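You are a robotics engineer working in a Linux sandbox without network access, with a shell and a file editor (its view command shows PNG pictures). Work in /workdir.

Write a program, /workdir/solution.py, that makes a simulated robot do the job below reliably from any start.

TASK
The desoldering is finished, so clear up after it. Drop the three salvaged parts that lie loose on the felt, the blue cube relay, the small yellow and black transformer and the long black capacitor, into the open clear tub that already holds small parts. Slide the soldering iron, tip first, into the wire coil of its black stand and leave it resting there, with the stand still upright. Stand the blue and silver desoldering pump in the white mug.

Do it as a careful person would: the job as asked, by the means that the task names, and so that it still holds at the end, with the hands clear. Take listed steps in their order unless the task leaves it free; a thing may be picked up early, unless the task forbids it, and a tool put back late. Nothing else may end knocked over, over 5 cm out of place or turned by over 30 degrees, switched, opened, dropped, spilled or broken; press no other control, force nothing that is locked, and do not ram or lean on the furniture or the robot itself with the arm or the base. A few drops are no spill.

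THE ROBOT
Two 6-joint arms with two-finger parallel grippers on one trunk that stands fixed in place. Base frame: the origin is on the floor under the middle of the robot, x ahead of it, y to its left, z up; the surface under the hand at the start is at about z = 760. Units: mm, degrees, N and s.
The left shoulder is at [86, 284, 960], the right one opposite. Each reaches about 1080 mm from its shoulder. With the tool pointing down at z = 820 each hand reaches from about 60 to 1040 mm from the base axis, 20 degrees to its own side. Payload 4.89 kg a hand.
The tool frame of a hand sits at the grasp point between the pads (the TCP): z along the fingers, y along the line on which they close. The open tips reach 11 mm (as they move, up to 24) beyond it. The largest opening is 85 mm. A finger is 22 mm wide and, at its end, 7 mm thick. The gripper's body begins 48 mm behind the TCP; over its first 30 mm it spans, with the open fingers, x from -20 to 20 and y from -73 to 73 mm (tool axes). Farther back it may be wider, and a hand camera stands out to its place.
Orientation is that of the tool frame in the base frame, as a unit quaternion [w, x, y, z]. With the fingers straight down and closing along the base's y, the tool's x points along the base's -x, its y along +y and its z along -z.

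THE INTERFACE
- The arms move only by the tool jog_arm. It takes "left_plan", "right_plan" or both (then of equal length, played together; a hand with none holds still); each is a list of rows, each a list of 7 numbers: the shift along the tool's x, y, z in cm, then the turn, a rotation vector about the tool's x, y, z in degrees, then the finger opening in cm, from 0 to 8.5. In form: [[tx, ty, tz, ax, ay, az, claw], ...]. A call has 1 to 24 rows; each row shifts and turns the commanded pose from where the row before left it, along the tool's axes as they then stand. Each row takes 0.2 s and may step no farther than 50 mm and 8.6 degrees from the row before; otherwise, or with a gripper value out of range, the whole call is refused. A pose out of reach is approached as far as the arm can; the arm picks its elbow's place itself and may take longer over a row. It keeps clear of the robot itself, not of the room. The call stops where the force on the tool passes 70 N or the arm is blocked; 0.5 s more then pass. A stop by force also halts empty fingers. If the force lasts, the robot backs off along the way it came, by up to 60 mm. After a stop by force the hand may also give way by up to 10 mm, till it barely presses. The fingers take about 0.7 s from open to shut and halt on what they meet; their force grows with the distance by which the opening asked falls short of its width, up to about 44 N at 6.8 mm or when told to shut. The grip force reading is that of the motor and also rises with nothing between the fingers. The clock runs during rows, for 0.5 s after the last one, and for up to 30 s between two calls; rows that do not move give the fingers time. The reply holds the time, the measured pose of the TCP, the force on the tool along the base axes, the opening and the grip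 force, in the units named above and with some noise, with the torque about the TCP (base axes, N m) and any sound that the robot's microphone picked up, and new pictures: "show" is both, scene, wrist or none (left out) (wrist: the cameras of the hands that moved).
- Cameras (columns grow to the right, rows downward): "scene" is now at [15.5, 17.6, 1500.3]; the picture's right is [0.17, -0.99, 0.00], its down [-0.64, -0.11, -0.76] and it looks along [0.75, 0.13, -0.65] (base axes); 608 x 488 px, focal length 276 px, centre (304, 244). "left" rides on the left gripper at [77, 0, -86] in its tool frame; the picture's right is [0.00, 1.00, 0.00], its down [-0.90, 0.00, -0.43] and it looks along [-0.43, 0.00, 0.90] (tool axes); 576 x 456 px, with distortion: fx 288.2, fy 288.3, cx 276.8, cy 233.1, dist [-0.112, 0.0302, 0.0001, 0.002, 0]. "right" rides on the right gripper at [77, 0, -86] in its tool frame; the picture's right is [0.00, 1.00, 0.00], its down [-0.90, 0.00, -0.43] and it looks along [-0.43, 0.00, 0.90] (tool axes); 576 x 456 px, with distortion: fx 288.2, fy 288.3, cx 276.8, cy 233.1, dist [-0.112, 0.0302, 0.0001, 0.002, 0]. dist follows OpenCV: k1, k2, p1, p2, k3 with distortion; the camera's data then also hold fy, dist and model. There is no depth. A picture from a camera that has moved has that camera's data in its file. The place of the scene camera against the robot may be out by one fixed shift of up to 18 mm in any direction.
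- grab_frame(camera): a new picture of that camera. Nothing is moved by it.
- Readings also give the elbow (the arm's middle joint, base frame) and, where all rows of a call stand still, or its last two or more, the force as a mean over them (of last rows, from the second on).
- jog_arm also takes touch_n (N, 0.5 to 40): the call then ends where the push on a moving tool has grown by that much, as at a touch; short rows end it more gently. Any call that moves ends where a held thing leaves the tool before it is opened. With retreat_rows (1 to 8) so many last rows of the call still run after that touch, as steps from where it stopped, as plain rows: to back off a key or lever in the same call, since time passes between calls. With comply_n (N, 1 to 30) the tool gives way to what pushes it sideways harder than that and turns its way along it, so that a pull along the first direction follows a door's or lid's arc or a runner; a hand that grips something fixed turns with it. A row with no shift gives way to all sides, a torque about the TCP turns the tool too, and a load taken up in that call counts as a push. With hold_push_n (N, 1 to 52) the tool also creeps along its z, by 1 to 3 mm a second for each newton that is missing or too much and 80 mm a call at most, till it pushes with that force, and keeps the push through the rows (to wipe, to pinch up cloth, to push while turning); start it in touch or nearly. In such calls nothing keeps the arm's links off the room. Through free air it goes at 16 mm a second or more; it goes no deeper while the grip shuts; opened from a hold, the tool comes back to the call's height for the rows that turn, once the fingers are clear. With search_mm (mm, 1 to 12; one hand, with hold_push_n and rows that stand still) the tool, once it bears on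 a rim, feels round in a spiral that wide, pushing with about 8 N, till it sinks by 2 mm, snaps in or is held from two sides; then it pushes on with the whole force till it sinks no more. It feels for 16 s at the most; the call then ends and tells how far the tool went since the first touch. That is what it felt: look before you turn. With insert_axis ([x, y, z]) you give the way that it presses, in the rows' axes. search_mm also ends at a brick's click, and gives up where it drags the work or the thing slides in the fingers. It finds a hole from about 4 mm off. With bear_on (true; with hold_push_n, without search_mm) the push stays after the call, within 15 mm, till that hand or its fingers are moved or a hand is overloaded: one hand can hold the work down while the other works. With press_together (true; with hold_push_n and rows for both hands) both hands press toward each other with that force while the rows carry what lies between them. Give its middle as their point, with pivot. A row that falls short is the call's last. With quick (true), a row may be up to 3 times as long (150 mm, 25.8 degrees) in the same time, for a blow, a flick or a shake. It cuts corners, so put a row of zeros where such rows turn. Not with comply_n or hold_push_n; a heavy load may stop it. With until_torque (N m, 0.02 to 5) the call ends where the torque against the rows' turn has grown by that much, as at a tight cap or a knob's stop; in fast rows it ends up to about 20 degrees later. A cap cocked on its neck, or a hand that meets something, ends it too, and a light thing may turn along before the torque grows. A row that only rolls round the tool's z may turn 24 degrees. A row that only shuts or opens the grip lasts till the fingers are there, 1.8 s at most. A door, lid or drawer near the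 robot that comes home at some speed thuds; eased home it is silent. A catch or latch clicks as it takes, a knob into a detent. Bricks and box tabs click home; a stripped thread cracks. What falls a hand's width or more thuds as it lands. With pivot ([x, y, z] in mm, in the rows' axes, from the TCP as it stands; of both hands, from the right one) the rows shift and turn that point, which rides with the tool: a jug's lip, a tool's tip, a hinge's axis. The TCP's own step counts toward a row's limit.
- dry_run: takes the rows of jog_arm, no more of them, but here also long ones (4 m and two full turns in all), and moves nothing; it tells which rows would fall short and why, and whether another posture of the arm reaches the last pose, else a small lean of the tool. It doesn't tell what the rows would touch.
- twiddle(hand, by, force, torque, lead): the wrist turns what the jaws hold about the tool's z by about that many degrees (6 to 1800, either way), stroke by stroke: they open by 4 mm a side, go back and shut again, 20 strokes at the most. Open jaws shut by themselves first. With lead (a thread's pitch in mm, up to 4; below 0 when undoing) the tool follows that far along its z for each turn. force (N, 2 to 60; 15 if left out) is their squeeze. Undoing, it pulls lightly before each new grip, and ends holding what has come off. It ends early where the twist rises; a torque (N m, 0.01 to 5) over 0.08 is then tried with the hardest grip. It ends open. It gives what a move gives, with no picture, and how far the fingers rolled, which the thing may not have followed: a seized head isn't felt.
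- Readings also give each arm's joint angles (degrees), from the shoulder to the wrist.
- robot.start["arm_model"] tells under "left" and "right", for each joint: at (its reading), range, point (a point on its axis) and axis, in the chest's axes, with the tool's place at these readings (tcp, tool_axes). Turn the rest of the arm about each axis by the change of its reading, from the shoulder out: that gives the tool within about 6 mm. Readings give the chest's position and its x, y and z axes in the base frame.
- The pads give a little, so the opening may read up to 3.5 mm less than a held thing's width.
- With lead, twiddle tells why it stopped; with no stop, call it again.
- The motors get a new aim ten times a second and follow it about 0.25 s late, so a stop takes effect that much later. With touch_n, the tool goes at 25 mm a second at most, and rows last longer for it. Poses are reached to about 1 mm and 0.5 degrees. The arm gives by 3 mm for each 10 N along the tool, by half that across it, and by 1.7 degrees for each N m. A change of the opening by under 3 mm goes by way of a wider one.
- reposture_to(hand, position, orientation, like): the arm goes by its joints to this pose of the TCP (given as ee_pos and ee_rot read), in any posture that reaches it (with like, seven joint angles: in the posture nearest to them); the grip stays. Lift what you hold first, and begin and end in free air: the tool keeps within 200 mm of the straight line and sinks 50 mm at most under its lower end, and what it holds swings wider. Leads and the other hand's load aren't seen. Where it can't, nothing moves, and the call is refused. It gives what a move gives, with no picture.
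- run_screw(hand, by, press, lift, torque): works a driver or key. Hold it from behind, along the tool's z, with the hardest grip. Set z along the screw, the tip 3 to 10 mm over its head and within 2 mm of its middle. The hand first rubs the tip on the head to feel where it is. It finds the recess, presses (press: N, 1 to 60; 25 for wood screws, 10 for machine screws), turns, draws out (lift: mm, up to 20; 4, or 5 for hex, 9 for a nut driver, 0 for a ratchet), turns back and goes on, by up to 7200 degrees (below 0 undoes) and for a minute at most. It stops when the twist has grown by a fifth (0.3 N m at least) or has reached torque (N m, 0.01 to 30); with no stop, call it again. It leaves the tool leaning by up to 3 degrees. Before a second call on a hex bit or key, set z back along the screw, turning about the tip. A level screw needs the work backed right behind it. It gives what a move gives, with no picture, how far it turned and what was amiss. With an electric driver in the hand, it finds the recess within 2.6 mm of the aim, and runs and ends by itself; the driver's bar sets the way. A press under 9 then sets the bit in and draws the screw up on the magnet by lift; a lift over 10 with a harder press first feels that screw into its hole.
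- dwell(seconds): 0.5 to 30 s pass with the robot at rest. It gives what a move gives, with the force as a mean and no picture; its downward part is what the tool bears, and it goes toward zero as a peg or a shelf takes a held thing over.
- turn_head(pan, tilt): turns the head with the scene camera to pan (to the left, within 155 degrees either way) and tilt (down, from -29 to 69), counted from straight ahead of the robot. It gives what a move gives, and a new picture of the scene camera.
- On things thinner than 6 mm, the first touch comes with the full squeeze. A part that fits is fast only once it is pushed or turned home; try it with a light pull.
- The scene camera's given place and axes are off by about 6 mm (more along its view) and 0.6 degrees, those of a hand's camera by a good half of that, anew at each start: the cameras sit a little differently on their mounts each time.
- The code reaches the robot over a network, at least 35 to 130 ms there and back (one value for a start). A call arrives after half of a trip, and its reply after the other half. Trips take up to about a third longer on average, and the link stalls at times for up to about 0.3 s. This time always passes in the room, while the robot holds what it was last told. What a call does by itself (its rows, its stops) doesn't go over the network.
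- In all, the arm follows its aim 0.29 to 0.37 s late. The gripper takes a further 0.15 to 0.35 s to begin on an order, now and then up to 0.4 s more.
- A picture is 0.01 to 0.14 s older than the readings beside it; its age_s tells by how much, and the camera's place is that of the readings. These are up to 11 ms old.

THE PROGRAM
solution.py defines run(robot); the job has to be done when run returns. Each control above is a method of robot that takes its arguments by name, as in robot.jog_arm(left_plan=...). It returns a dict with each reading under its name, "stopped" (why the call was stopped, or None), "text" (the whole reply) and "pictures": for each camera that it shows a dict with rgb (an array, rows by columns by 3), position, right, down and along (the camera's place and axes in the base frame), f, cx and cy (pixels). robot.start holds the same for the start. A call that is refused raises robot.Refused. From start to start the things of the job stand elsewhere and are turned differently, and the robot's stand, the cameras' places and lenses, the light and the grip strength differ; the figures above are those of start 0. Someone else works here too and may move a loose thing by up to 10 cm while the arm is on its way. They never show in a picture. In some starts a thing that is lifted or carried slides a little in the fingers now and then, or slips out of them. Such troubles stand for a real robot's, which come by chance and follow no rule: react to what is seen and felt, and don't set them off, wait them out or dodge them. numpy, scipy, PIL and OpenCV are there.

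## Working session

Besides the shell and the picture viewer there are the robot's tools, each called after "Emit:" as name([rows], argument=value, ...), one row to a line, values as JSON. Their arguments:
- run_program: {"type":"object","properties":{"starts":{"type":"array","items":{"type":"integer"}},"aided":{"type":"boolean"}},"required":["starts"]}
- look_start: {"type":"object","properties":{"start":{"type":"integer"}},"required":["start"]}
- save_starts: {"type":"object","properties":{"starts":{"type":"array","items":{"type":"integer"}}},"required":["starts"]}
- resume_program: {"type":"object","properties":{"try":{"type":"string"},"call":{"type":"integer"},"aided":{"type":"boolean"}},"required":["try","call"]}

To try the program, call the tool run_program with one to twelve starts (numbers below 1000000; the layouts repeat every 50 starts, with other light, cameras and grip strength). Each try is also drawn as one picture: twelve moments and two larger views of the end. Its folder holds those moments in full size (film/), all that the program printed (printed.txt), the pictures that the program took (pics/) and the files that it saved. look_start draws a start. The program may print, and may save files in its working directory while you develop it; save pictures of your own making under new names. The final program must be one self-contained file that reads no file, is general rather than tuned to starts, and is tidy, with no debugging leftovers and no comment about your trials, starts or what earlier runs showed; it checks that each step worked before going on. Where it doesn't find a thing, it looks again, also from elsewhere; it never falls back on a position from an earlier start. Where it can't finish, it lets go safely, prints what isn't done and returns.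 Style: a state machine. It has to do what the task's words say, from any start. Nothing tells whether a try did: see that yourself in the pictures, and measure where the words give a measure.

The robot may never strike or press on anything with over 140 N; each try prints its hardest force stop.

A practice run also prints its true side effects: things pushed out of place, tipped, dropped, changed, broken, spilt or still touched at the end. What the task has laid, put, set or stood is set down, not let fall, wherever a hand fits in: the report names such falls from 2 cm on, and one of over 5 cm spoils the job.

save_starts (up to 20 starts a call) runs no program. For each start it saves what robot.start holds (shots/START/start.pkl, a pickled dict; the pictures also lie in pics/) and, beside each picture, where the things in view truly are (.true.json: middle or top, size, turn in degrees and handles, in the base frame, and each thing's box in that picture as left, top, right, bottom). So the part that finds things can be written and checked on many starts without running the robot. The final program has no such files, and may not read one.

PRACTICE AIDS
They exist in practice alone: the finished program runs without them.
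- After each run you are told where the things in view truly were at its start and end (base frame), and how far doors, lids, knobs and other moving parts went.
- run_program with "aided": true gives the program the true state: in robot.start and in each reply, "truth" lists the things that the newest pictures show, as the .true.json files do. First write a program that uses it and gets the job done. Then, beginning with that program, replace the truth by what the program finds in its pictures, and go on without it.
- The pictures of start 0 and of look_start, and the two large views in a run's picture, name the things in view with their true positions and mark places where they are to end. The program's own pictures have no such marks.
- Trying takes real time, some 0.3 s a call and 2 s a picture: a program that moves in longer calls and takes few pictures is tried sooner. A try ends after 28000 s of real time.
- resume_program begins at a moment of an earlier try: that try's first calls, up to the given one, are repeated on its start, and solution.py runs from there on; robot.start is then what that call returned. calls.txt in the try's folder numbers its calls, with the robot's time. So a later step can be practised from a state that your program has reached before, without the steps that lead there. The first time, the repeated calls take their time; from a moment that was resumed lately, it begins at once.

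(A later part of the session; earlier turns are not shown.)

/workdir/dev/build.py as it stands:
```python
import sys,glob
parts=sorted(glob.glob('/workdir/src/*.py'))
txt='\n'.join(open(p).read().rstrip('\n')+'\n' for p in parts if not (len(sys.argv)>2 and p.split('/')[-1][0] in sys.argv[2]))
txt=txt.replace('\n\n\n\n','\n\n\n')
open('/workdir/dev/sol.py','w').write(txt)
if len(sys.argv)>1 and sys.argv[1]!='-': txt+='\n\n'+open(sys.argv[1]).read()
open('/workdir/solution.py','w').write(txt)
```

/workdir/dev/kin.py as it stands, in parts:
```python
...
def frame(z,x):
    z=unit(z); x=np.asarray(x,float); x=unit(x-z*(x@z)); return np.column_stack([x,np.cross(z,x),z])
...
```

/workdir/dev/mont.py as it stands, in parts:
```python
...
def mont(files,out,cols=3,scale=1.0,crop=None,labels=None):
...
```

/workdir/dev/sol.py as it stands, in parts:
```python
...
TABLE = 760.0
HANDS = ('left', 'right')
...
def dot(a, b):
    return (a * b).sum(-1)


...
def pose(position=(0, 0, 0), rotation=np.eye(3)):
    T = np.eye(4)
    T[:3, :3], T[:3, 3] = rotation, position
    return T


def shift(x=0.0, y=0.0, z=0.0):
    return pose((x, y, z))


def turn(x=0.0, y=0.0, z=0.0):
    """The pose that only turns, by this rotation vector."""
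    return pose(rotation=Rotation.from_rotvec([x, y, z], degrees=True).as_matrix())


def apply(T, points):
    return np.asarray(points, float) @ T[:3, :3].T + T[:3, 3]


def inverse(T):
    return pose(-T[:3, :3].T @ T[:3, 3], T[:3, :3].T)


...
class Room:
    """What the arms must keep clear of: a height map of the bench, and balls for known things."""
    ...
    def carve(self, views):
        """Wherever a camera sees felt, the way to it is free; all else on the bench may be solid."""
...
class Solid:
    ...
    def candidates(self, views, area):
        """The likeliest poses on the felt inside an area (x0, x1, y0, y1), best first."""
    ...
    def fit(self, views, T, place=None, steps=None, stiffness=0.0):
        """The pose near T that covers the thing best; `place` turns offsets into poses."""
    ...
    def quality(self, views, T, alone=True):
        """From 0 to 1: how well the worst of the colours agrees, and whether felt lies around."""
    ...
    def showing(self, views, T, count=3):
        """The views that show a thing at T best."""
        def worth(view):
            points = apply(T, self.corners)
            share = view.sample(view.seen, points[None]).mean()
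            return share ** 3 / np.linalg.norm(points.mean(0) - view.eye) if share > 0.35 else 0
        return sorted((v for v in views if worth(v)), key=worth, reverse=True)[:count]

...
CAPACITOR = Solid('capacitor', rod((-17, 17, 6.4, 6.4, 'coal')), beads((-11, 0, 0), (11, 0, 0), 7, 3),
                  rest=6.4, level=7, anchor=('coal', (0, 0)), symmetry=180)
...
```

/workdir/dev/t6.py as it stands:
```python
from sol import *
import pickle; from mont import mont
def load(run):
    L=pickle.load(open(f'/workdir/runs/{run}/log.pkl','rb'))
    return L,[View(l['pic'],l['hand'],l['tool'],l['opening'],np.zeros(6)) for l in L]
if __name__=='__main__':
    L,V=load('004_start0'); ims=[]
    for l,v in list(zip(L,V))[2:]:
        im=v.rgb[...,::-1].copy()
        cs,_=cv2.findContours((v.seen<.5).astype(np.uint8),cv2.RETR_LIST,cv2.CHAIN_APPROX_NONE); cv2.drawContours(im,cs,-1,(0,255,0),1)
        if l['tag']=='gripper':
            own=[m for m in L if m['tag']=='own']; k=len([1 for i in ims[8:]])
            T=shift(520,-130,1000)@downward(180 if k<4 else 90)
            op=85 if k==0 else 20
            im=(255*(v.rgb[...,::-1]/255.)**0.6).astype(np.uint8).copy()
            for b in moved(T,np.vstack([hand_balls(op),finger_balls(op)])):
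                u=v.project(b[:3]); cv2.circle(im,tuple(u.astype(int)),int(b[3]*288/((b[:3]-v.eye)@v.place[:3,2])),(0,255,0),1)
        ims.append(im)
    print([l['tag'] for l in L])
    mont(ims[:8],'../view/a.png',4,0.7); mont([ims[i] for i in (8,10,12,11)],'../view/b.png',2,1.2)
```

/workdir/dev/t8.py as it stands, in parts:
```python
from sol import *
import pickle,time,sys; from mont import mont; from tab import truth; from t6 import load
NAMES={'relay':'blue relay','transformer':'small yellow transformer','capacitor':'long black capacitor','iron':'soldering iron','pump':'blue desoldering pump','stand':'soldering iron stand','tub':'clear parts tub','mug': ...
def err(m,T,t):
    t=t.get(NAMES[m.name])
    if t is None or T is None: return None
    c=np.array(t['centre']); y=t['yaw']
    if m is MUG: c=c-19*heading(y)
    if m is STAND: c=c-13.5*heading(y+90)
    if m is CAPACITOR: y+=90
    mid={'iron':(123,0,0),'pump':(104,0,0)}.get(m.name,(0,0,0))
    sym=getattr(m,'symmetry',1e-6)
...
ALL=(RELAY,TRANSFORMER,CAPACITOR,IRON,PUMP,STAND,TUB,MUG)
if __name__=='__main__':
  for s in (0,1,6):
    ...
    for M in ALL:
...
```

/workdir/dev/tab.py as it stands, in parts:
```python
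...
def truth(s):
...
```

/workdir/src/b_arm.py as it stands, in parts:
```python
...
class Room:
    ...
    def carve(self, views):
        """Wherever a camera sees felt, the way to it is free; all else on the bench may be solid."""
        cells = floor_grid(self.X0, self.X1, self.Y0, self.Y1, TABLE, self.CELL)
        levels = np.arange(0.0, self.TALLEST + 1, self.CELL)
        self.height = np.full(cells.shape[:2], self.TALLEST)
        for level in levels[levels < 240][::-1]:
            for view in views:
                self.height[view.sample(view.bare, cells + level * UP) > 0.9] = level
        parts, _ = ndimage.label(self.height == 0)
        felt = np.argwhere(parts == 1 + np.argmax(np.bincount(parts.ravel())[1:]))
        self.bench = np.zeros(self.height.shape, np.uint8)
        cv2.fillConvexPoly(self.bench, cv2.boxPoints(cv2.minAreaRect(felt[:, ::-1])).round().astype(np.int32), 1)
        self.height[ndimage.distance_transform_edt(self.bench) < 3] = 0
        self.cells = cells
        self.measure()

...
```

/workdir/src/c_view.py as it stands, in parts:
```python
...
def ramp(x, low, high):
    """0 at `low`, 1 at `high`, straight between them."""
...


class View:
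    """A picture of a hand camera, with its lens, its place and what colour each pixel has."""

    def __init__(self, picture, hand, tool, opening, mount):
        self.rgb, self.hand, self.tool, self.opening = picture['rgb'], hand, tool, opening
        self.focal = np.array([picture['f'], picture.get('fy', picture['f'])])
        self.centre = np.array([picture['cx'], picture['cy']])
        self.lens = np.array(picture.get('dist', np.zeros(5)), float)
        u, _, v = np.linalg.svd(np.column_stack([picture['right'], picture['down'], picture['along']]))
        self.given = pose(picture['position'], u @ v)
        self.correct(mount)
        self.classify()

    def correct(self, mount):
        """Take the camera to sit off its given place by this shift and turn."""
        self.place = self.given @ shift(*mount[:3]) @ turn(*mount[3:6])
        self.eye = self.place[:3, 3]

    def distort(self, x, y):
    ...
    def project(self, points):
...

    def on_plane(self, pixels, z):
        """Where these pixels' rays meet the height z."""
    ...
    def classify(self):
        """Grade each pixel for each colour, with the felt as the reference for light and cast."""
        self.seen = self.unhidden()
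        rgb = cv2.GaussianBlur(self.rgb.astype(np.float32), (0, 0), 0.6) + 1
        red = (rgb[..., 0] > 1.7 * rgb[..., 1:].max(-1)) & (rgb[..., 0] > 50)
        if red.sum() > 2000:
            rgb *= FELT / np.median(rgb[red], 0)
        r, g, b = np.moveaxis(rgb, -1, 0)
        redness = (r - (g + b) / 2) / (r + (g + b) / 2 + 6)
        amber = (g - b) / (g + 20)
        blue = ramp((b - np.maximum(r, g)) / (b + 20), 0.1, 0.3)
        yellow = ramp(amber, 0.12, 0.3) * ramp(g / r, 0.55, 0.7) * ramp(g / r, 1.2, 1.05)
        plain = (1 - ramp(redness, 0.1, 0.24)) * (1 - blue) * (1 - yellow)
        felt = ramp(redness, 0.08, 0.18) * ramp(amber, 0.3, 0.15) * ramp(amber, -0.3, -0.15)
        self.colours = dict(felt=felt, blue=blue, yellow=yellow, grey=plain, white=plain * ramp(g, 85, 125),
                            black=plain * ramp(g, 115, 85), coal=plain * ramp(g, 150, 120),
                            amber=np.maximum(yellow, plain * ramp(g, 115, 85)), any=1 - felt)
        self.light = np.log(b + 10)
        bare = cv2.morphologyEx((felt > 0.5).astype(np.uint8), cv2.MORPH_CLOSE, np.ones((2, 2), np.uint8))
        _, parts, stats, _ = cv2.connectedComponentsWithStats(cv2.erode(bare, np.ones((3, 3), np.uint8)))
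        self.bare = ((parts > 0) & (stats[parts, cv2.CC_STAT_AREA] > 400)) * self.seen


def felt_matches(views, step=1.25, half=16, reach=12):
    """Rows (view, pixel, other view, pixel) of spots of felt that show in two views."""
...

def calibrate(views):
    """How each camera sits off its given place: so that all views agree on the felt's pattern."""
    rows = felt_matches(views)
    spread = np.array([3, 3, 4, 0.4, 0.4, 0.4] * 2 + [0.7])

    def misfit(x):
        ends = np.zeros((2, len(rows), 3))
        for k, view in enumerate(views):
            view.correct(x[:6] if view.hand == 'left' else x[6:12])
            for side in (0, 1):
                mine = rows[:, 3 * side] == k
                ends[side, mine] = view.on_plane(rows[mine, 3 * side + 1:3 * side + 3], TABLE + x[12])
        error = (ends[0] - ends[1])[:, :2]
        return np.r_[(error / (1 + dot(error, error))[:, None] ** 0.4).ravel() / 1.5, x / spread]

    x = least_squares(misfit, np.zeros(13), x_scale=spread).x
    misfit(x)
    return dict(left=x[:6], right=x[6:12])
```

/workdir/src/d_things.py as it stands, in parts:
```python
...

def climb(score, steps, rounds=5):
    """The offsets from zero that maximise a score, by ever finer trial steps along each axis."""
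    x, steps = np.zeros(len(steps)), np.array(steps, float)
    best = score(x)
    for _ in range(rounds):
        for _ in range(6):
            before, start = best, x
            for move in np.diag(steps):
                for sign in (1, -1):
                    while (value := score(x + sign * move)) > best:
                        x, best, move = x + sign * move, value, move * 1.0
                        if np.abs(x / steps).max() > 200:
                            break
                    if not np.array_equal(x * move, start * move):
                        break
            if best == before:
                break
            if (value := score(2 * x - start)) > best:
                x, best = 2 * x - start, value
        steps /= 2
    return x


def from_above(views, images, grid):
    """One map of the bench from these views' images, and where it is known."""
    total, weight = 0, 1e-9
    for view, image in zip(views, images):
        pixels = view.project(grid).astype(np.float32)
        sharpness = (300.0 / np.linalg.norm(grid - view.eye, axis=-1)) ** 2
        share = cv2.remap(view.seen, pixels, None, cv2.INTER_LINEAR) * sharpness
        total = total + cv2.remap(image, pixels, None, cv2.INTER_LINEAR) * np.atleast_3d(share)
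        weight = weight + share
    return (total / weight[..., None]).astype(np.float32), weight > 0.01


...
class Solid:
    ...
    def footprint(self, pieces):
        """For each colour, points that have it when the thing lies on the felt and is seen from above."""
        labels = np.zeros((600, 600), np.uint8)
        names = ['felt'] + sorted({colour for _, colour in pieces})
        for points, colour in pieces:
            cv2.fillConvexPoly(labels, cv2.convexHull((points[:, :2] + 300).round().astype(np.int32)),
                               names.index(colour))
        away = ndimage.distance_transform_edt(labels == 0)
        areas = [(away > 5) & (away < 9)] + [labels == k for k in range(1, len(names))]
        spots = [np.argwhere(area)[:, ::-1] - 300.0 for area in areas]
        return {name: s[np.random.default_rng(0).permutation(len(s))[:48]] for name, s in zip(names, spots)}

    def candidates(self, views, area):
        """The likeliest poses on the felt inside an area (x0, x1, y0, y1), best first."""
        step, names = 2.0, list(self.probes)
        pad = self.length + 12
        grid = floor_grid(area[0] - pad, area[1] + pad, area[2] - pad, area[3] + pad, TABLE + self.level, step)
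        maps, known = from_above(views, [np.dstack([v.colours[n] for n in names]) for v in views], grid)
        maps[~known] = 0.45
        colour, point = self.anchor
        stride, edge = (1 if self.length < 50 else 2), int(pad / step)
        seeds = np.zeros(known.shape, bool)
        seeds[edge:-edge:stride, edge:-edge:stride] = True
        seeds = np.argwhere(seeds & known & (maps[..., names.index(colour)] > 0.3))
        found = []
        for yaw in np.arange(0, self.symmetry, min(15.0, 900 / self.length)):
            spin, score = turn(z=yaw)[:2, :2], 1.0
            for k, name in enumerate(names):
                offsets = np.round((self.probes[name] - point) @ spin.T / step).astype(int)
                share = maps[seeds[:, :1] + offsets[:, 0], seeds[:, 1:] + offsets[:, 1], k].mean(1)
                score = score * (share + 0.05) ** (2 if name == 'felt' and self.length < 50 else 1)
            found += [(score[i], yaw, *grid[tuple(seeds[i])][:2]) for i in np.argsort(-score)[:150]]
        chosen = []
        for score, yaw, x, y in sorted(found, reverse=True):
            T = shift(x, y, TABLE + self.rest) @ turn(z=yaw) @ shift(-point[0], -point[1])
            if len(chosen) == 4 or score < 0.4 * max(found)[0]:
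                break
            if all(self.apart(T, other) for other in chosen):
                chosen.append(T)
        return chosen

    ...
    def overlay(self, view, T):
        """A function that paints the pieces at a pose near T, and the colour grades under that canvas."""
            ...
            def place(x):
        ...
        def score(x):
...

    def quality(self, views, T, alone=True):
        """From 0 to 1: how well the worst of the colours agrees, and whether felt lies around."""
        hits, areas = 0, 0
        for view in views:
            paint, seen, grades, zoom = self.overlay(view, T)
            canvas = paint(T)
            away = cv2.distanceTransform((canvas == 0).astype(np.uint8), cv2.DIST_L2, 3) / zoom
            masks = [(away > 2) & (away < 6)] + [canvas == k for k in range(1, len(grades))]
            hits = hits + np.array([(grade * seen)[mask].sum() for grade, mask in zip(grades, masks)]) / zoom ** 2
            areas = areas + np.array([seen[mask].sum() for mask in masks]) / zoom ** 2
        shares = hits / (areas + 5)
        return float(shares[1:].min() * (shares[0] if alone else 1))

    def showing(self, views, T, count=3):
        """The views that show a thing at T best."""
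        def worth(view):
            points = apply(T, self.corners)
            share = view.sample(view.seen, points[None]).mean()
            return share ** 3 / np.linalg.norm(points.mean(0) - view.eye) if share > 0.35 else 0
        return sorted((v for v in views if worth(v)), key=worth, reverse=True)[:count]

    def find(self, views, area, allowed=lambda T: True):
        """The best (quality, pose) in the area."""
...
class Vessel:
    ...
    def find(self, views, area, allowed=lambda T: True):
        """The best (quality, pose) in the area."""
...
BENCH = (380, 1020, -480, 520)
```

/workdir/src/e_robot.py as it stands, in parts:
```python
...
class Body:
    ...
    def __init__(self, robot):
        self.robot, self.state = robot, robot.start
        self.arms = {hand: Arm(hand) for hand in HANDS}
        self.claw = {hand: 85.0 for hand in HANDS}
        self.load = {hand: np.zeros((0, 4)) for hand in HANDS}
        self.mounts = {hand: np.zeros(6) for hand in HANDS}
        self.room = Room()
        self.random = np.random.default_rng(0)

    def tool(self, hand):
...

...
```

View /workdir/start0/pics/000_scene.png

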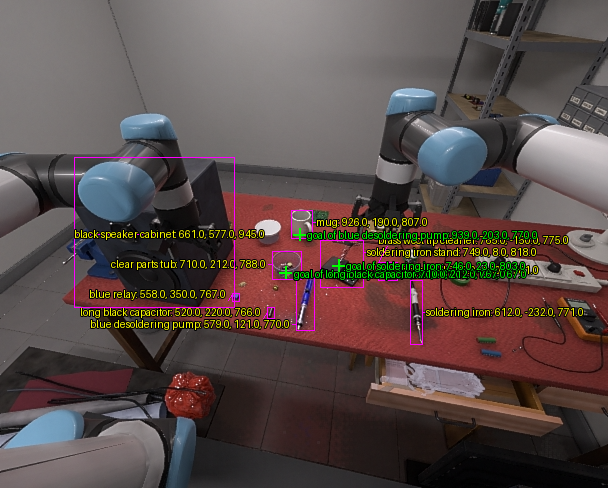

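```bash
cd /workdir && cat dev/t9.py dev/mont.py dev/tab.py; ls runs runs/004_start0 runs/004_start0/pics | head -60; cd dev; python -c "
from tab import truth
t=truth(0)
for k,v in t.items(): print(k, {a:b for a,b in v.items() if a not in ('name','box')})
"
```

```text
from sol import *
import pickle,time,sys,os; from t6 import load
np.set_printoptions(precision=2,suppress=True,linewidth=160)
def run(V,R,alpha,zs=3,base=0,brot=0):
    sig=np.array(([3,3,4,.4,.4,.4]+[base]*3+[brot]*3)*2+[zs],float)
    G=[v.given.copy() for v in V]
    for h in HANDS:
        M=[inverse(v.tool)@v.given for v in V if v.hand==h]; Mm=pose(np.mean([m[:3,3] for m in M],0),Rotation.from_matrix([m[:3,:3] for m in M]).mean().as_matrix())
        for v in V:
            if v.hand==h:
                A=v.tool@Mm; D=inverse(A)@v.given
                v.given=A@pose(alpha*D[:3,3],Rotation.from_rotvec(alpha*Rotation.from_matrix(D[:3,:3]).as_rotvec()).as_matrix())
    H=[v.given.copy() for v in V]
    def f(u,raw=False):
        x=u*sig; ends=np.zeros((2,len(R),3))
        for k,v in enumerate(V):
            y=x[:12] if v.hand=='left' else x[12:24]
            v.given=shift(*y[6:9])@shift(650,0,900)@turn(*y[9:12])@shift(-650,0,-900)@H[k]
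            v.correct(y[:6])
            for s in (0,1):
                m=R[:,3*s]==k; ends[s,m]=v.on_plane(R[m,3*s+1:3*s+3],TABLE+x[24])
        e=(ends[0]-ends[1])[:,:2]
        if raw: return e
        return np.r_[(e/(1+dot(e,e)/4)[:,None]**.4).ravel()/.5,u]
    r=least_squares(f,np.zeros(25),max_nfev=15); u=r.x; e=f(u,True); x=u*sig
    n=12 if base else 6
    print(alpha,'L',x[:n],'R',x[12:12+n],'z',round(x[24],2),'med',np.median(np.abs(e)).round(3),round(r.cost))
    for v,g in zip(V,G): v.given=g
for s in (0,1,6):
    L,V=load(f'004_start{s}'); V=V[:10]
    if not os.path.exists(f'rows{s}.npy'): calibrate(V); np.save(f'rows{s}.npy',felt_matches(V))
    R=np.load(f'rows{s}.npy'); print(s,len(R))
    for a in (1,0,-1): run(V,R,a)
    run(V,R,0,base=1.5,brot=.15); run(V,R,1,base=1.5,brot=.15)
import sys,cv2,numpy as np
def mont(files,out,cols=3,scale=1.0,crop=None,labels=None):
    ims=[]
    for i,f in enumerate(files):
        im=cv2.imread(f) if isinstance(f,str) else f
        if crop: im=im[crop[1]:crop[3],crop[0]:crop[2]]
        if scale!=1: im=cv2.resize(im,None,fx=scale,fy=scale,interpolation=cv2.INTER_CUBIC if scale>1 else cv2.INTER_AREA)
        im=im.copy()
        lab=labels[i] if labels else (f[-32:] if isinstance(f,str) else str(i))
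        cv2.putText(im,str(lab),(4,14),0,0.45,(0,255,255),1)
        ims.append(im)
    h=max(i.shape[0] for i in ims); w=max(i.shape[1] for i in ims)
    rows=(len(ims)+cols-1)//cols
    M=np.zeros((rows*h,cols*w,3),np.uint8)
    for k,im in enumerate(ims):
        r,c=divmod(k,cols); M[r*h:r*h+im.shape[0],c*w:c*w+im.shape[1]]=im
    cv2.imwrite(out,M)
if __name__=='__main__':
    mont(sys.argv[4:],sys.argv[1],int(sys.argv[2]),float(sys.argv[3]))
import json,glob,pickle,sys
import numpy as np
def truth(s):
    d={}
    for f in glob.glob(f'/workdir/shots/{s}/pics/*.true.json'):
        for t in json.load(open(f))['things']: d[t['name']]=t
    return d
if __name__=='__main__':
    S=sorted(int(p.split('/')[-1]) for p in glob.glob('/workdir/shots/*'))
    names=set()
    for s in S: names|=set(truth(s))
    for n in sorted(names):
        print(n)
        for s in S:
            t=truth(s).get(n)
            if t and 'moves' not in t: print('  ',s,t.get('centre',t.get('top')),t.get('size'),t.get('yaw'),t.get('tilt'),t.get('foot_top_z'),t.get('handles',''))
runs:
003_start0
004_start0
004_start1
004_start6

runs/004_start0:
calls.txt
film
film.png
log.pkl
pics
printed.txt
solution.py

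runs/004_start0/pics:
000_left.json
000_left.png
000_right.json
000_right.png
000_scene.json
000_scene.png
007_left.json
007_left.png
010_left.json
010_left.png
012_right.json
012_right.png
015_right.json
015_right.png
018_left.json
018_left.png
022_left.json
022_left.png
026_right.json
026_right.png
030_right.json
030_right.png
037_left.json
037_left.png
038_right.json
038_right.png
041_left.json
041_left.png
042_right.json
042_right.png
045_left.json
045_left.png
small yellow transformer {'centre': [620.0, 230.0, 768.0], 'size': [16.0, 13.0, 14.0], 'yaw': -90.0, 'tilt': 4, 'foot_top_z': [760.0, 775.0]}
clear parts tub {'centre': [710.0, 212.0, 788.0], 'size': [98.0, 98.0, 56.0], 'yaw': -28.0, 'tilt': 0, 'foot_top_z': [760.0, 816.0]}
blue relay {'centre': [558.0, 350.0, 767.0], 'size': [16.0, 15.0, 15.0], 'yaw': 83.0, 'tilt': 0, 'foot_top_z': [760.0, 775.0]}
long black capacitor {'centre': [520.0, 220.0, 766.0], 'size': [13.0, 13.0, 34.0], 'yaw': -90.0, 'tilt': 90, 'foot_top_z': [758.0, 774.0]}
soldering iron {'centre': [612.0, -232.0, 771.0], 'size': [246.0, 22.0, 22.0], 'yaw': 0.0, 'tilt': 1, 'foot_top_z': [758.0, 784.0]}
iron stand coil {'top': [746.0, 23.0, 803.0], 'size': [18.0, 18.0], 'yaw': -117.0}
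blue desoldering pump {'centre': [579.0, 121.0, 770.0], 'size': [208.0, 22.0, 21.0], 'yaw': -1.0, 'tilt': 1, 'foot_top_z': [759.0, 782.0]}
mug {'centre': [926.0, 190.0, 807.0], 'size': [116.0, 78.0, 95.0], 'yaw': -136.0, 'tilt': 0, 'foot_top_z': [760.0, 855.0], 'handles': [[888.0, 153.0, 815.0]]}
soldering iron stand {'centre': [749.0, 8.0, 818.0], 'size': [135.0, 105.0, 117.0], 'yaw': -117.0, 'tilt': 0, 'foot_top_z': [760.0, 877.0]}
black speaker cabinet {'centre': [661.0, 577.0, 945.0], 'size': [250.0, 327.0, 370.0], 'yaw': -90.0, 'tilt': 0, 'foot_top_z': [760.0, 1130.0]}
rosin lump {'centre': [618.0, 350.0, 764.0], 'size': [28.0, 23.0, 9.0], 'yaw': -90.0, 'tilt': 0, 'foot_top_z': [760.0, 769.0]}
desoldering pump release button {'centre': [574.0, 121.0, 784.0], 'handles': [[574.0, 121.0, 787.0]], 'moves': 'slides', 'axis': [0.01, 0.0, -1.0], 'now': -0.0, 'shut_open': [0.0, 3.0]}
desoldering pump plunger {'centre': [615.0, 120.0, 774.0], 'handles': [[625.0, 120.0, 777.0]], 'moves': 'slides', 'axis': [-1.0, 0.02, -0.01], 'now': 45.0, 'shut_open': [0.0, 48.0]}
soldering iron heat dial {'centre': [669.0, -232.0, 780.0], 'handles': [[669.0, -232.0, 780.0]], 'moves': 'turns', 'axis': [-0.02, 0.0, -1.0], 'pivot': [669.0, -232.0, 779.0], 'now': 150.0, 'shut_open': [0.0, 250.0]}
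brass wool {'centre': [765.0, -150.0, 781.0], 'moves': 'slides', 'axis': [0.0, 0.0, -1.0], 'now': -0.0, 'shut_open': [0.0, 14.0]}
brass wool tip cleaner {'centre': [765.0, -150.0, 775.0], 'size': [62.0, 62.0, 30.0], 'yaw': -90.0, 'tilt': 0, 'foot_top_z': [760.0, 790.0]}
```

```bash
cd /workdir/dev && python -c "
from t6 import *
L,V=load('004_start0')
mont([v.rgb[...,::-1] for v in V[2:10]],'../view/a.png',3,0.9,labels=[l['hand']+l['tag'] for l in L[2:10]])
"; cat ../runs/004_start0/calls.txt | head -12
```

```text
1 1.8 s jog_arm
2 3.2 s jog_arm
3 4.4 s jog_arm
4 7.3 s jog_arm
5 11.7 s jog_arm
6 11.9 s grab_frame
7 17.2 s jog_arm
8 17.3 s grab_frame
9 21.8 s jog_arm
10 21.9 s grab_frame
11 27.0 s jog_arm
12 27.1 s grab_frame
```

View /workdir/view/a.png

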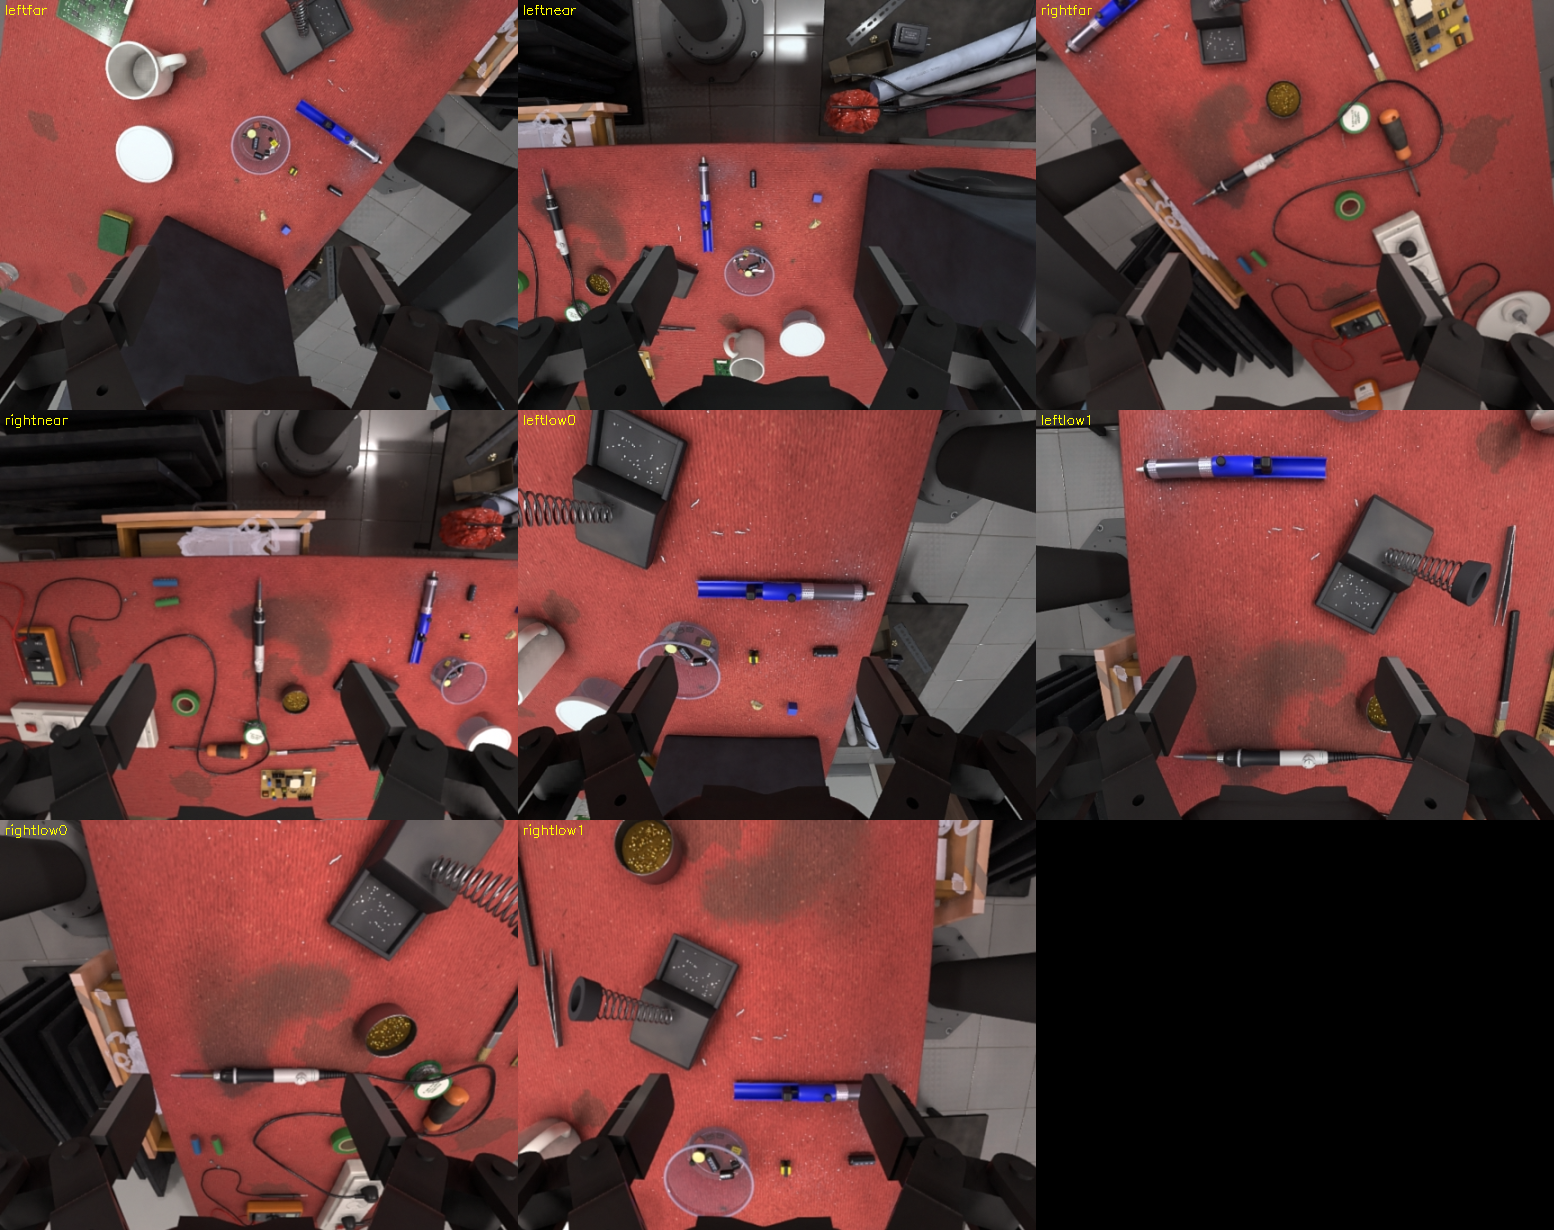

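```bash
cd /workdir && python - <<'E'
import re
p='src/c_view.py'; s=open(p).read()
s=s.replace('''        u, _, v = np.linalg.svd(np.column_stack([picture['right'], picture['down'], picture['along']]))
        self.given = pose(picture['position'], u @ v)
        self.correct(mount)
        self.classify()

    def correct(self, mount):
        """Take the camera to sit off its given place by this shift and turn."""
        self.place = self.given @ shift(*mount[:3]) @ turn(*mount[3:6])
        self.eye = self.place[:3, 3]
''','''        self.correct(mount)
        self.classify()

    def correct(self, mount):
        """Take the camera to sit at this pose in the tool's frame."""
        self.place = self.tool @ mount
        self.eye = self.place[:3, 3]
''')
s=s.replace('''class View:''','''def given_place(picture):
    u, _, v = np.linalg.svd(np.column_stack([picture['right'], picture['down'], picture['along']]))
    return pose(picture['position'], u @ v)


class View:''')
s=s.replace('''        plain = (1 - ramp(redness, 0.1, 0.24)) * (1 - blue) * (1 - yellow)
''','''        green = ramp((g - r) / (g + 20), 0.1, 0.22)
        plain = (1 - ramp(redness, 0.1, 0.24)) * (1 - blue) * (1 - yellow) * (1 - green)
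''')
s=s[:s.index('def calibrate')]+'''def calibrate(views, mounts):
    """Better mounts for the cameras: those with which all views agree on the felt's pattern."""
    rows = felt_matches(views)
    spread = np.array([3, 3, 4, 0.4, 0.4, 0.4] * 2 + [0.5])

    def corrected(x):
        return {hand: mounts[hand] @ shift(*c[:3]) @ turn(*c[3:]) for hand, c in zip(HANDS, (x[:6], x[6:12]))}

    def misfit(x):
        ends, trial = np.zeros((2, len(rows), 3)), corrected(x)
        for k, view in enumerate(views):
            view.correct(trial[view.hand])
            for side in (0, 1):
                mine = rows[:, 3 * side] == k
                ends[side, mine] = view.on_plane(rows[mine, 3 * side + 1:3 * side + 3], TABLE + x[12])
        error = (ends[0] - ends[1])[:, :2]
        return np.r_[(error / (1 + dot(error, error) / 4)[:, None] ** 0.4).ravel(), x / spread]

    x = least_squares(misfit, np.zeros(13), x_scale=spread, max_nfev=15).x
    misfit(x)
    return corrected(x)
'''
open(p,'w').write(s)
p='src/d_things.py'; s=open(p).read()
a=s.index('def climb'); b=s.index('def from_above')
s=s[:a]+'''def climb(score, steps, rounds=5):
    """The offsets from zero that maximise a score, by ever finer trial steps along each axis."""
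    x = np.zeros(len(steps))
    best = score(x)
    for fineness in 0.5 ** np.arange(rounds):
        for _ in range(10):
            start = x
            for move in np.diag(steps) * fineness:
                for trial in (x + move, x - move):
                    if (value := score(trial)) > best:
                        x, best = trial, value
                        break
            if x is start:
                break
            if (value := score(2 * x - start)) > best:
                x, best = 2 * x - start, value
    return x


'''+s[b:]
open(p,'w').write(s)
p='src/e_robot.py'; s=open(p).read()
s=s.replace("self.mounts = {hand: np.zeros(6) for hand in HANDS}","self.mounts = {hand: inverse(self.tool(hand)) @ given_place(robot.start['pictures'][hand]) for hand in HANDS}")
open(p,'w').write(s)
p='dev/t6.py'; s=open(p).read()
s=s[:s.index('def load')]+'''def load(run):
    L=pickle.load(open(f'/workdir/runs/{run}/log.pkl','rb'))
    M={l['hand']:inverse(l['tool'])@given_place(l['pic']) for l in L[:2]}
    return L,[View(l['pic'],l['hand'],l['tool'],l['opening'],M[l['hand']]) for l in L],M
'''
open(p,'w').write(s)
E
python dev/build.py; cd dev; cat > t10.py <<'E'
from t8 import *
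np.set_printoptions(precision=1,suppress=True,linewidth=160)
ims=[]
for s in (0,1,6):
    L,V,M=load(f'004_start{s}'); V=V[:10]; t0=time.time()
    m=calibrate(V,M); print(s,{k:v[:3,3] for k,v in m.items()},round(time.time()-t0))
    R=Room(); t0=time.time(); R.carve(V); print('carve',round(time.time()-t0,1))
    out=[]
    for X in ALL:
        q,T=X.find(V,BENCH); out.append(f'{X.name} {q:.2f} {err(X,T,truth(s))}')
    print('; '.join(out))
    h=R.height[::-1,::-1]
    im=cv2.applyColorMap(np.clip(h*255/200,0,255).astype(np.uint8),cv2.COLORMAP_JET); im[h==0]=0; im[h==R.TALLEST]=255
    ims.append(cv2.resize(im,None,fx=3,fy=3,interpolation=cv2.INTER_NEAREST))
mont(ims,'../view/a.png',2)
E
python t10.py
```

```text
0 {'left': array([ 73. ,   0.6, -86.4]), 'right': array([ 73.9,   1.3, -82. ])} 15
carve 2.4
relay 0.72 [ 0.3 -0.1  7.6]; transformer 0.52 [-0.4  1.2  0. ]; capacitor 0.63 [ 385.4 -223.8  -88.9]; iron 0.77 [ 1.2 -0.9  0.5]; pump 0.83 [-0.1 -0.1 -0.4]; stand 0.82 [ 2.8 -0.6 -0.8]; tub 0.21 [4. 0. 0.]; mug 0.52 [-1.7 -1.2  0. ]
1 {'left': array([ 74.6,   0.2, -85.4]), 'right': array([ 77.4,  -1.9, -84. ])} 10
carve 1.5
relay 0.86 [0.2 0.5 6.8]; transformer 0.68 [  0.1  -0.5 -11.5]; capacitor 0.57 [-407.8  280.   -82.4]; iron 0.57 [ 0.9 -1.1 -0.1]; pump 0.83 [ 0.7 -0.2 -0.1]; stand 0.86 [-0.3  1.9  0.3]; tub 0.23 [-1.  3. -0.]; mug 0.64 [ 0.9 -1.7 -0. ]
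6 {'left': array([ 75.2,   0.6, -85.2]), 'right': array([ 81.9,   2.2, -92. ])} 8
carve 1.5
relay 0.74 [ 0.2  0.4 21.2]; transformer 0.55 [-0.2  0.5 -4.7]; capacitor 0.70 [ 384.2 -224.2  -90. ]; iron 0.83 [-0.   1.5  0.3]; pump 0.81 [ 0.   0.2 -0.4]; stand 0.85 [ 2.9 -0.7 -0.2]; tub 0.15 [ 2.  1. -0.]; mug 0.52 [-0.5 -1.5  0. ]
```

View /workdir/view/a.png

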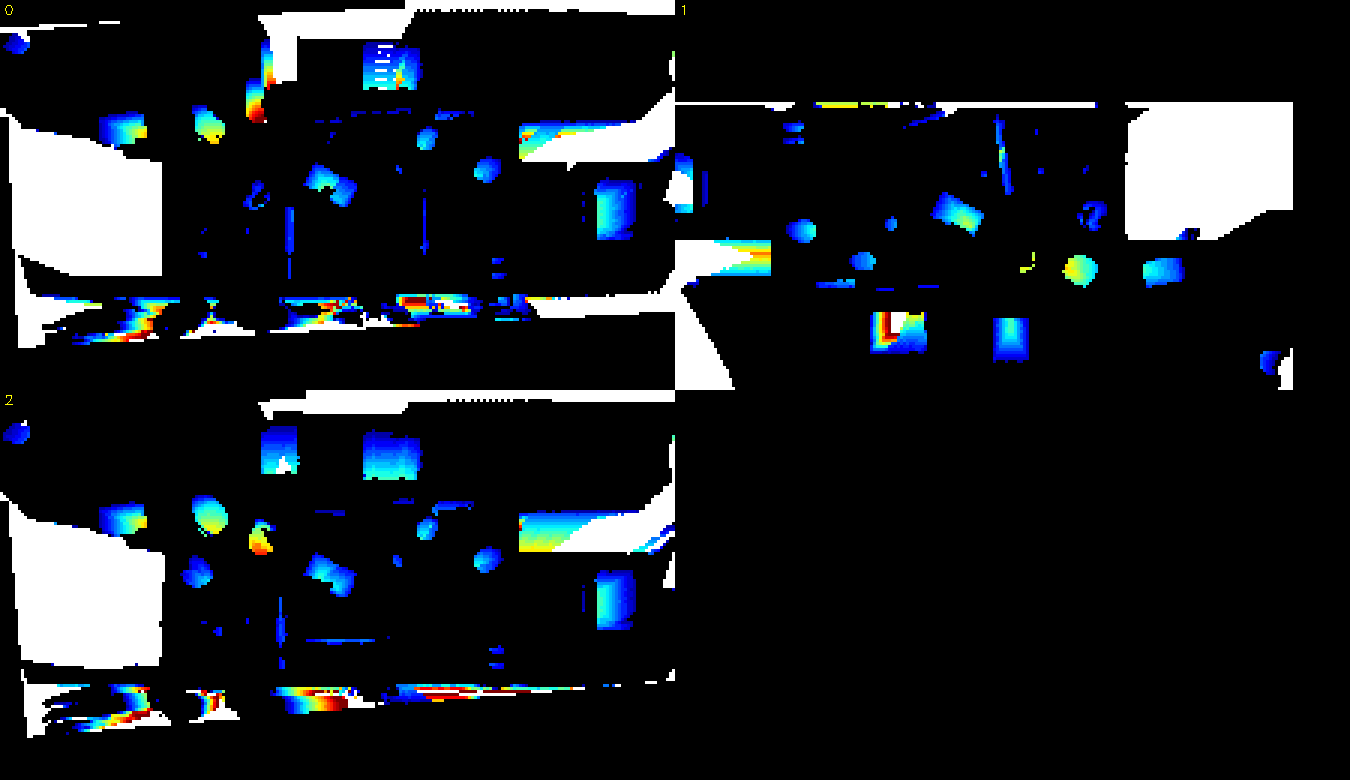

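```bash
cd /workdir/dev; cat > t11.py <<'E'
from t8 import *
np.set_printoptions(precision=1,suppress=True,linewidth=160)
ims=[];labs=[]
for s in (0,1,6):
    L,V,M=load(f'004_start{s}'); V=V[:10]; m=calibrate(V,M)
    pickle.dump(m,open(f'm{s}.pkl','wb'))
    for X in (CAPACITOR,):
        for T in X.candidates(V,BENCH):
            best=X.showing(V,T); T=X.fit(best,T); q=X.quality(best,T); q0=X.quality(best,T,False)
            v=best[0]; u=v.project(apply(T,X.middle)).astype(int)
            im=cv2.getRectSubPix(v.rgb[...,::-1].copy(),(60,60),tuple(map(float,u))); c=cv2.getRectSubPix(np.dstack([(v.colours['coal']*255).astype(np.uint8)]*3),(60,60),tuple(map(float,u)))
            ims.append(np.hstack([im,c])); labs.append(f'{s} {q:.2f} {q0:.2f} {err(X,T,truth(s))}')
mont(ims,'../view/a.png',4,2.6,labels=labs)
E
python t11.py
```

```text
(no output)
```

View /workdir/view/a.png

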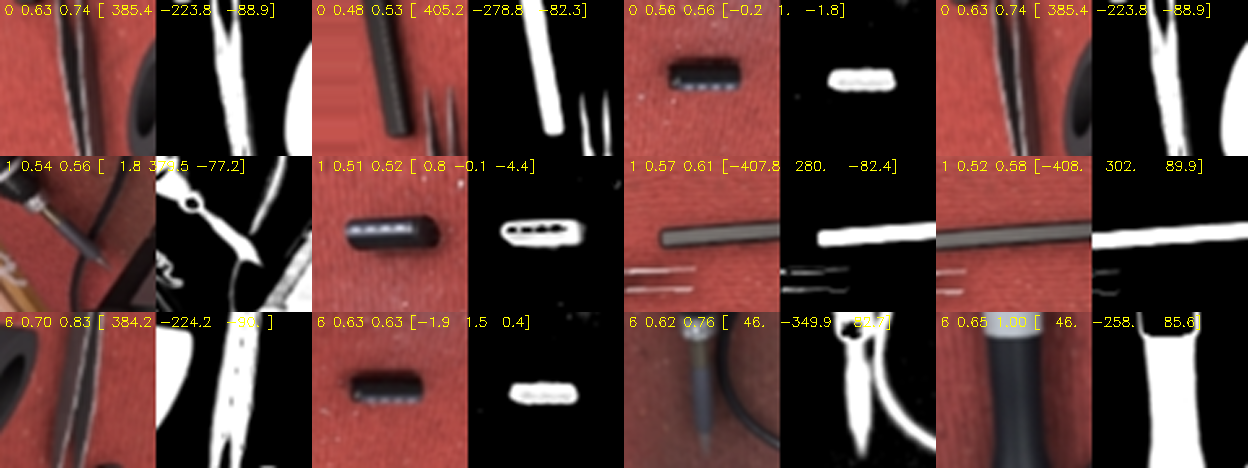

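```bash
cd /workdir && python - <<'E'
p='src/d_things.py'; s=open(p).read()
s=s.replace('''        spots = [np.argwhere(area)[:, ::-1] - 300.0 for area in areas]
        return {name: s[np.random.default_rng(0).permutation(len(s))[:48]] for name, s in zip(names, spots)}
''','''        spots = [np.argwhere(area)[:, ::-1] - 300.0 for area in areas]
        spots[0] = spots[0][np.argsort(np.arctan2(*spots[0].T))]
        return {name: s[np.linspace(0, len(s) - 1, 48).astype(int)] for name, s in zip(names, spots)}

    def loneliness(self, sectors):
        """How free the thing lies, from the felt's share around it; small things must lie free all round."""
        return sectors.mean(-1) * (0.25 + 0.75 * sectors.min(-1) if self.length < 50 else 1)
''')
s=s.replace('''                share = maps[seeds[:, :1] + offsets[:, 0], seeds[:, 1:] + offsets[:, 1], k].mean(1)
                score = score * (share + 0.05) ** (2 if name == 'felt' and self.length < 50 else 1)
''','''                grades = maps[seeds[:, :1] + offsets[:, 0], seeds[:, 1:] + offsets[:, 1], k]
                score = score * (0.05 + (grades.mean(1) if k else self.loneliness(grades.reshape(-1, 16, 3).mean(2))))
''')
a=s.index('    def quality'); b=s.index('    def showing')
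s=s[:a]+'''    def quality(self, views, T, alone=True):
        """From 0 to 1: how well the worst of the colours agrees, and whether felt lies around."""
        hits, areas, around = 0, 0, []
        for view in views:
            paint, seen, grades, zoom = self.overlay(view, T)
            canvas = paint(T)
            masks = [canvas == k for k in range(1, len(grades))]
            hits = hits + np.array([(grade * seen)[mask].sum() for grade, mask in zip(grades[1:], masks)]) / zoom ** 2
            areas = areas + np.array([seen[mask].sum() for mask in masks]) / zoom ** 2
            away = cv2.distanceTransform((canvas == 0).astype(np.uint8), cv2.DIST_L2, 3) / zoom
            halo = (away > 2) & (away < 6)
            if halo.any():
                spots = np.argwhere(halo)
                sector = (np.arctan2(*(spots - spots.mean(0)).T) * 8 / np.pi % 16).astype(int) % 16
                felt, known = (np.bincount(sector, w[halo], 16) for w in (grades[0] * seen, seen))
                around.append(self.loneliness((felt + 1) / (known + 1)))
        return float(np.min(hits / (areas + 5)) * (np.mean(around or 0) if alone else 1))

'''+s[b:]
open(p,'w').write(s)
p='src/b_arm.py'; s=open(p).read()
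s=s.replace('''        parts, _ = ndimage.label(self.height == 0)
''','''        share, known = from_above(views, [view.colours['felt'] for view in views], cells)
        parts, _ = ndimage.label(ndimage.binary_opening(known & (share[..., 0] > 0.8), iterations=2))
''')
open(p,'w').write(s)
E
python dev/build.py; cd dev; python t10.py
```

```text
0 {'left': array([ 73. ,   0.6, -86.4]), 'right': array([ 73.9,   1.3, -82. ])} 14Traceback (most recent call last):
  File "/workdir/dev/t10.py", line 7, in <module>
    R=Room(); t0=time.time(); R.carve(V); print('carve',round(time.time()-t0,1))
                              ~~~~~~~^^^
  File "/workdir/dev/sol.py", line 214, in carve
    share, known = from_above(views, [view.colours['felt'] for view in views], cells)
                   ~~~~~~~~~~^^^^^^^^^^^^^^^^^^^^^^^^^^^^^^^^^^^^^^^^^^^^^^^^^^^^^^^^
  File "/workdir/dev/sol.py", line 431, in from_above
    total = total + cv2.remap(image, pixels, None, cv2.INTER_LINEAR) * np.atleast_3d(share)
                    ~~~~~~~~~~~~~~~~~~~~~~~~~~~~~~~~~~~~~~~~~~~~~~~~~^~~~~~~~~~~~~~~~~~~~~~
ValueError: operands could not be broadcast together with shapes (130,225) (130,225,1) 
```

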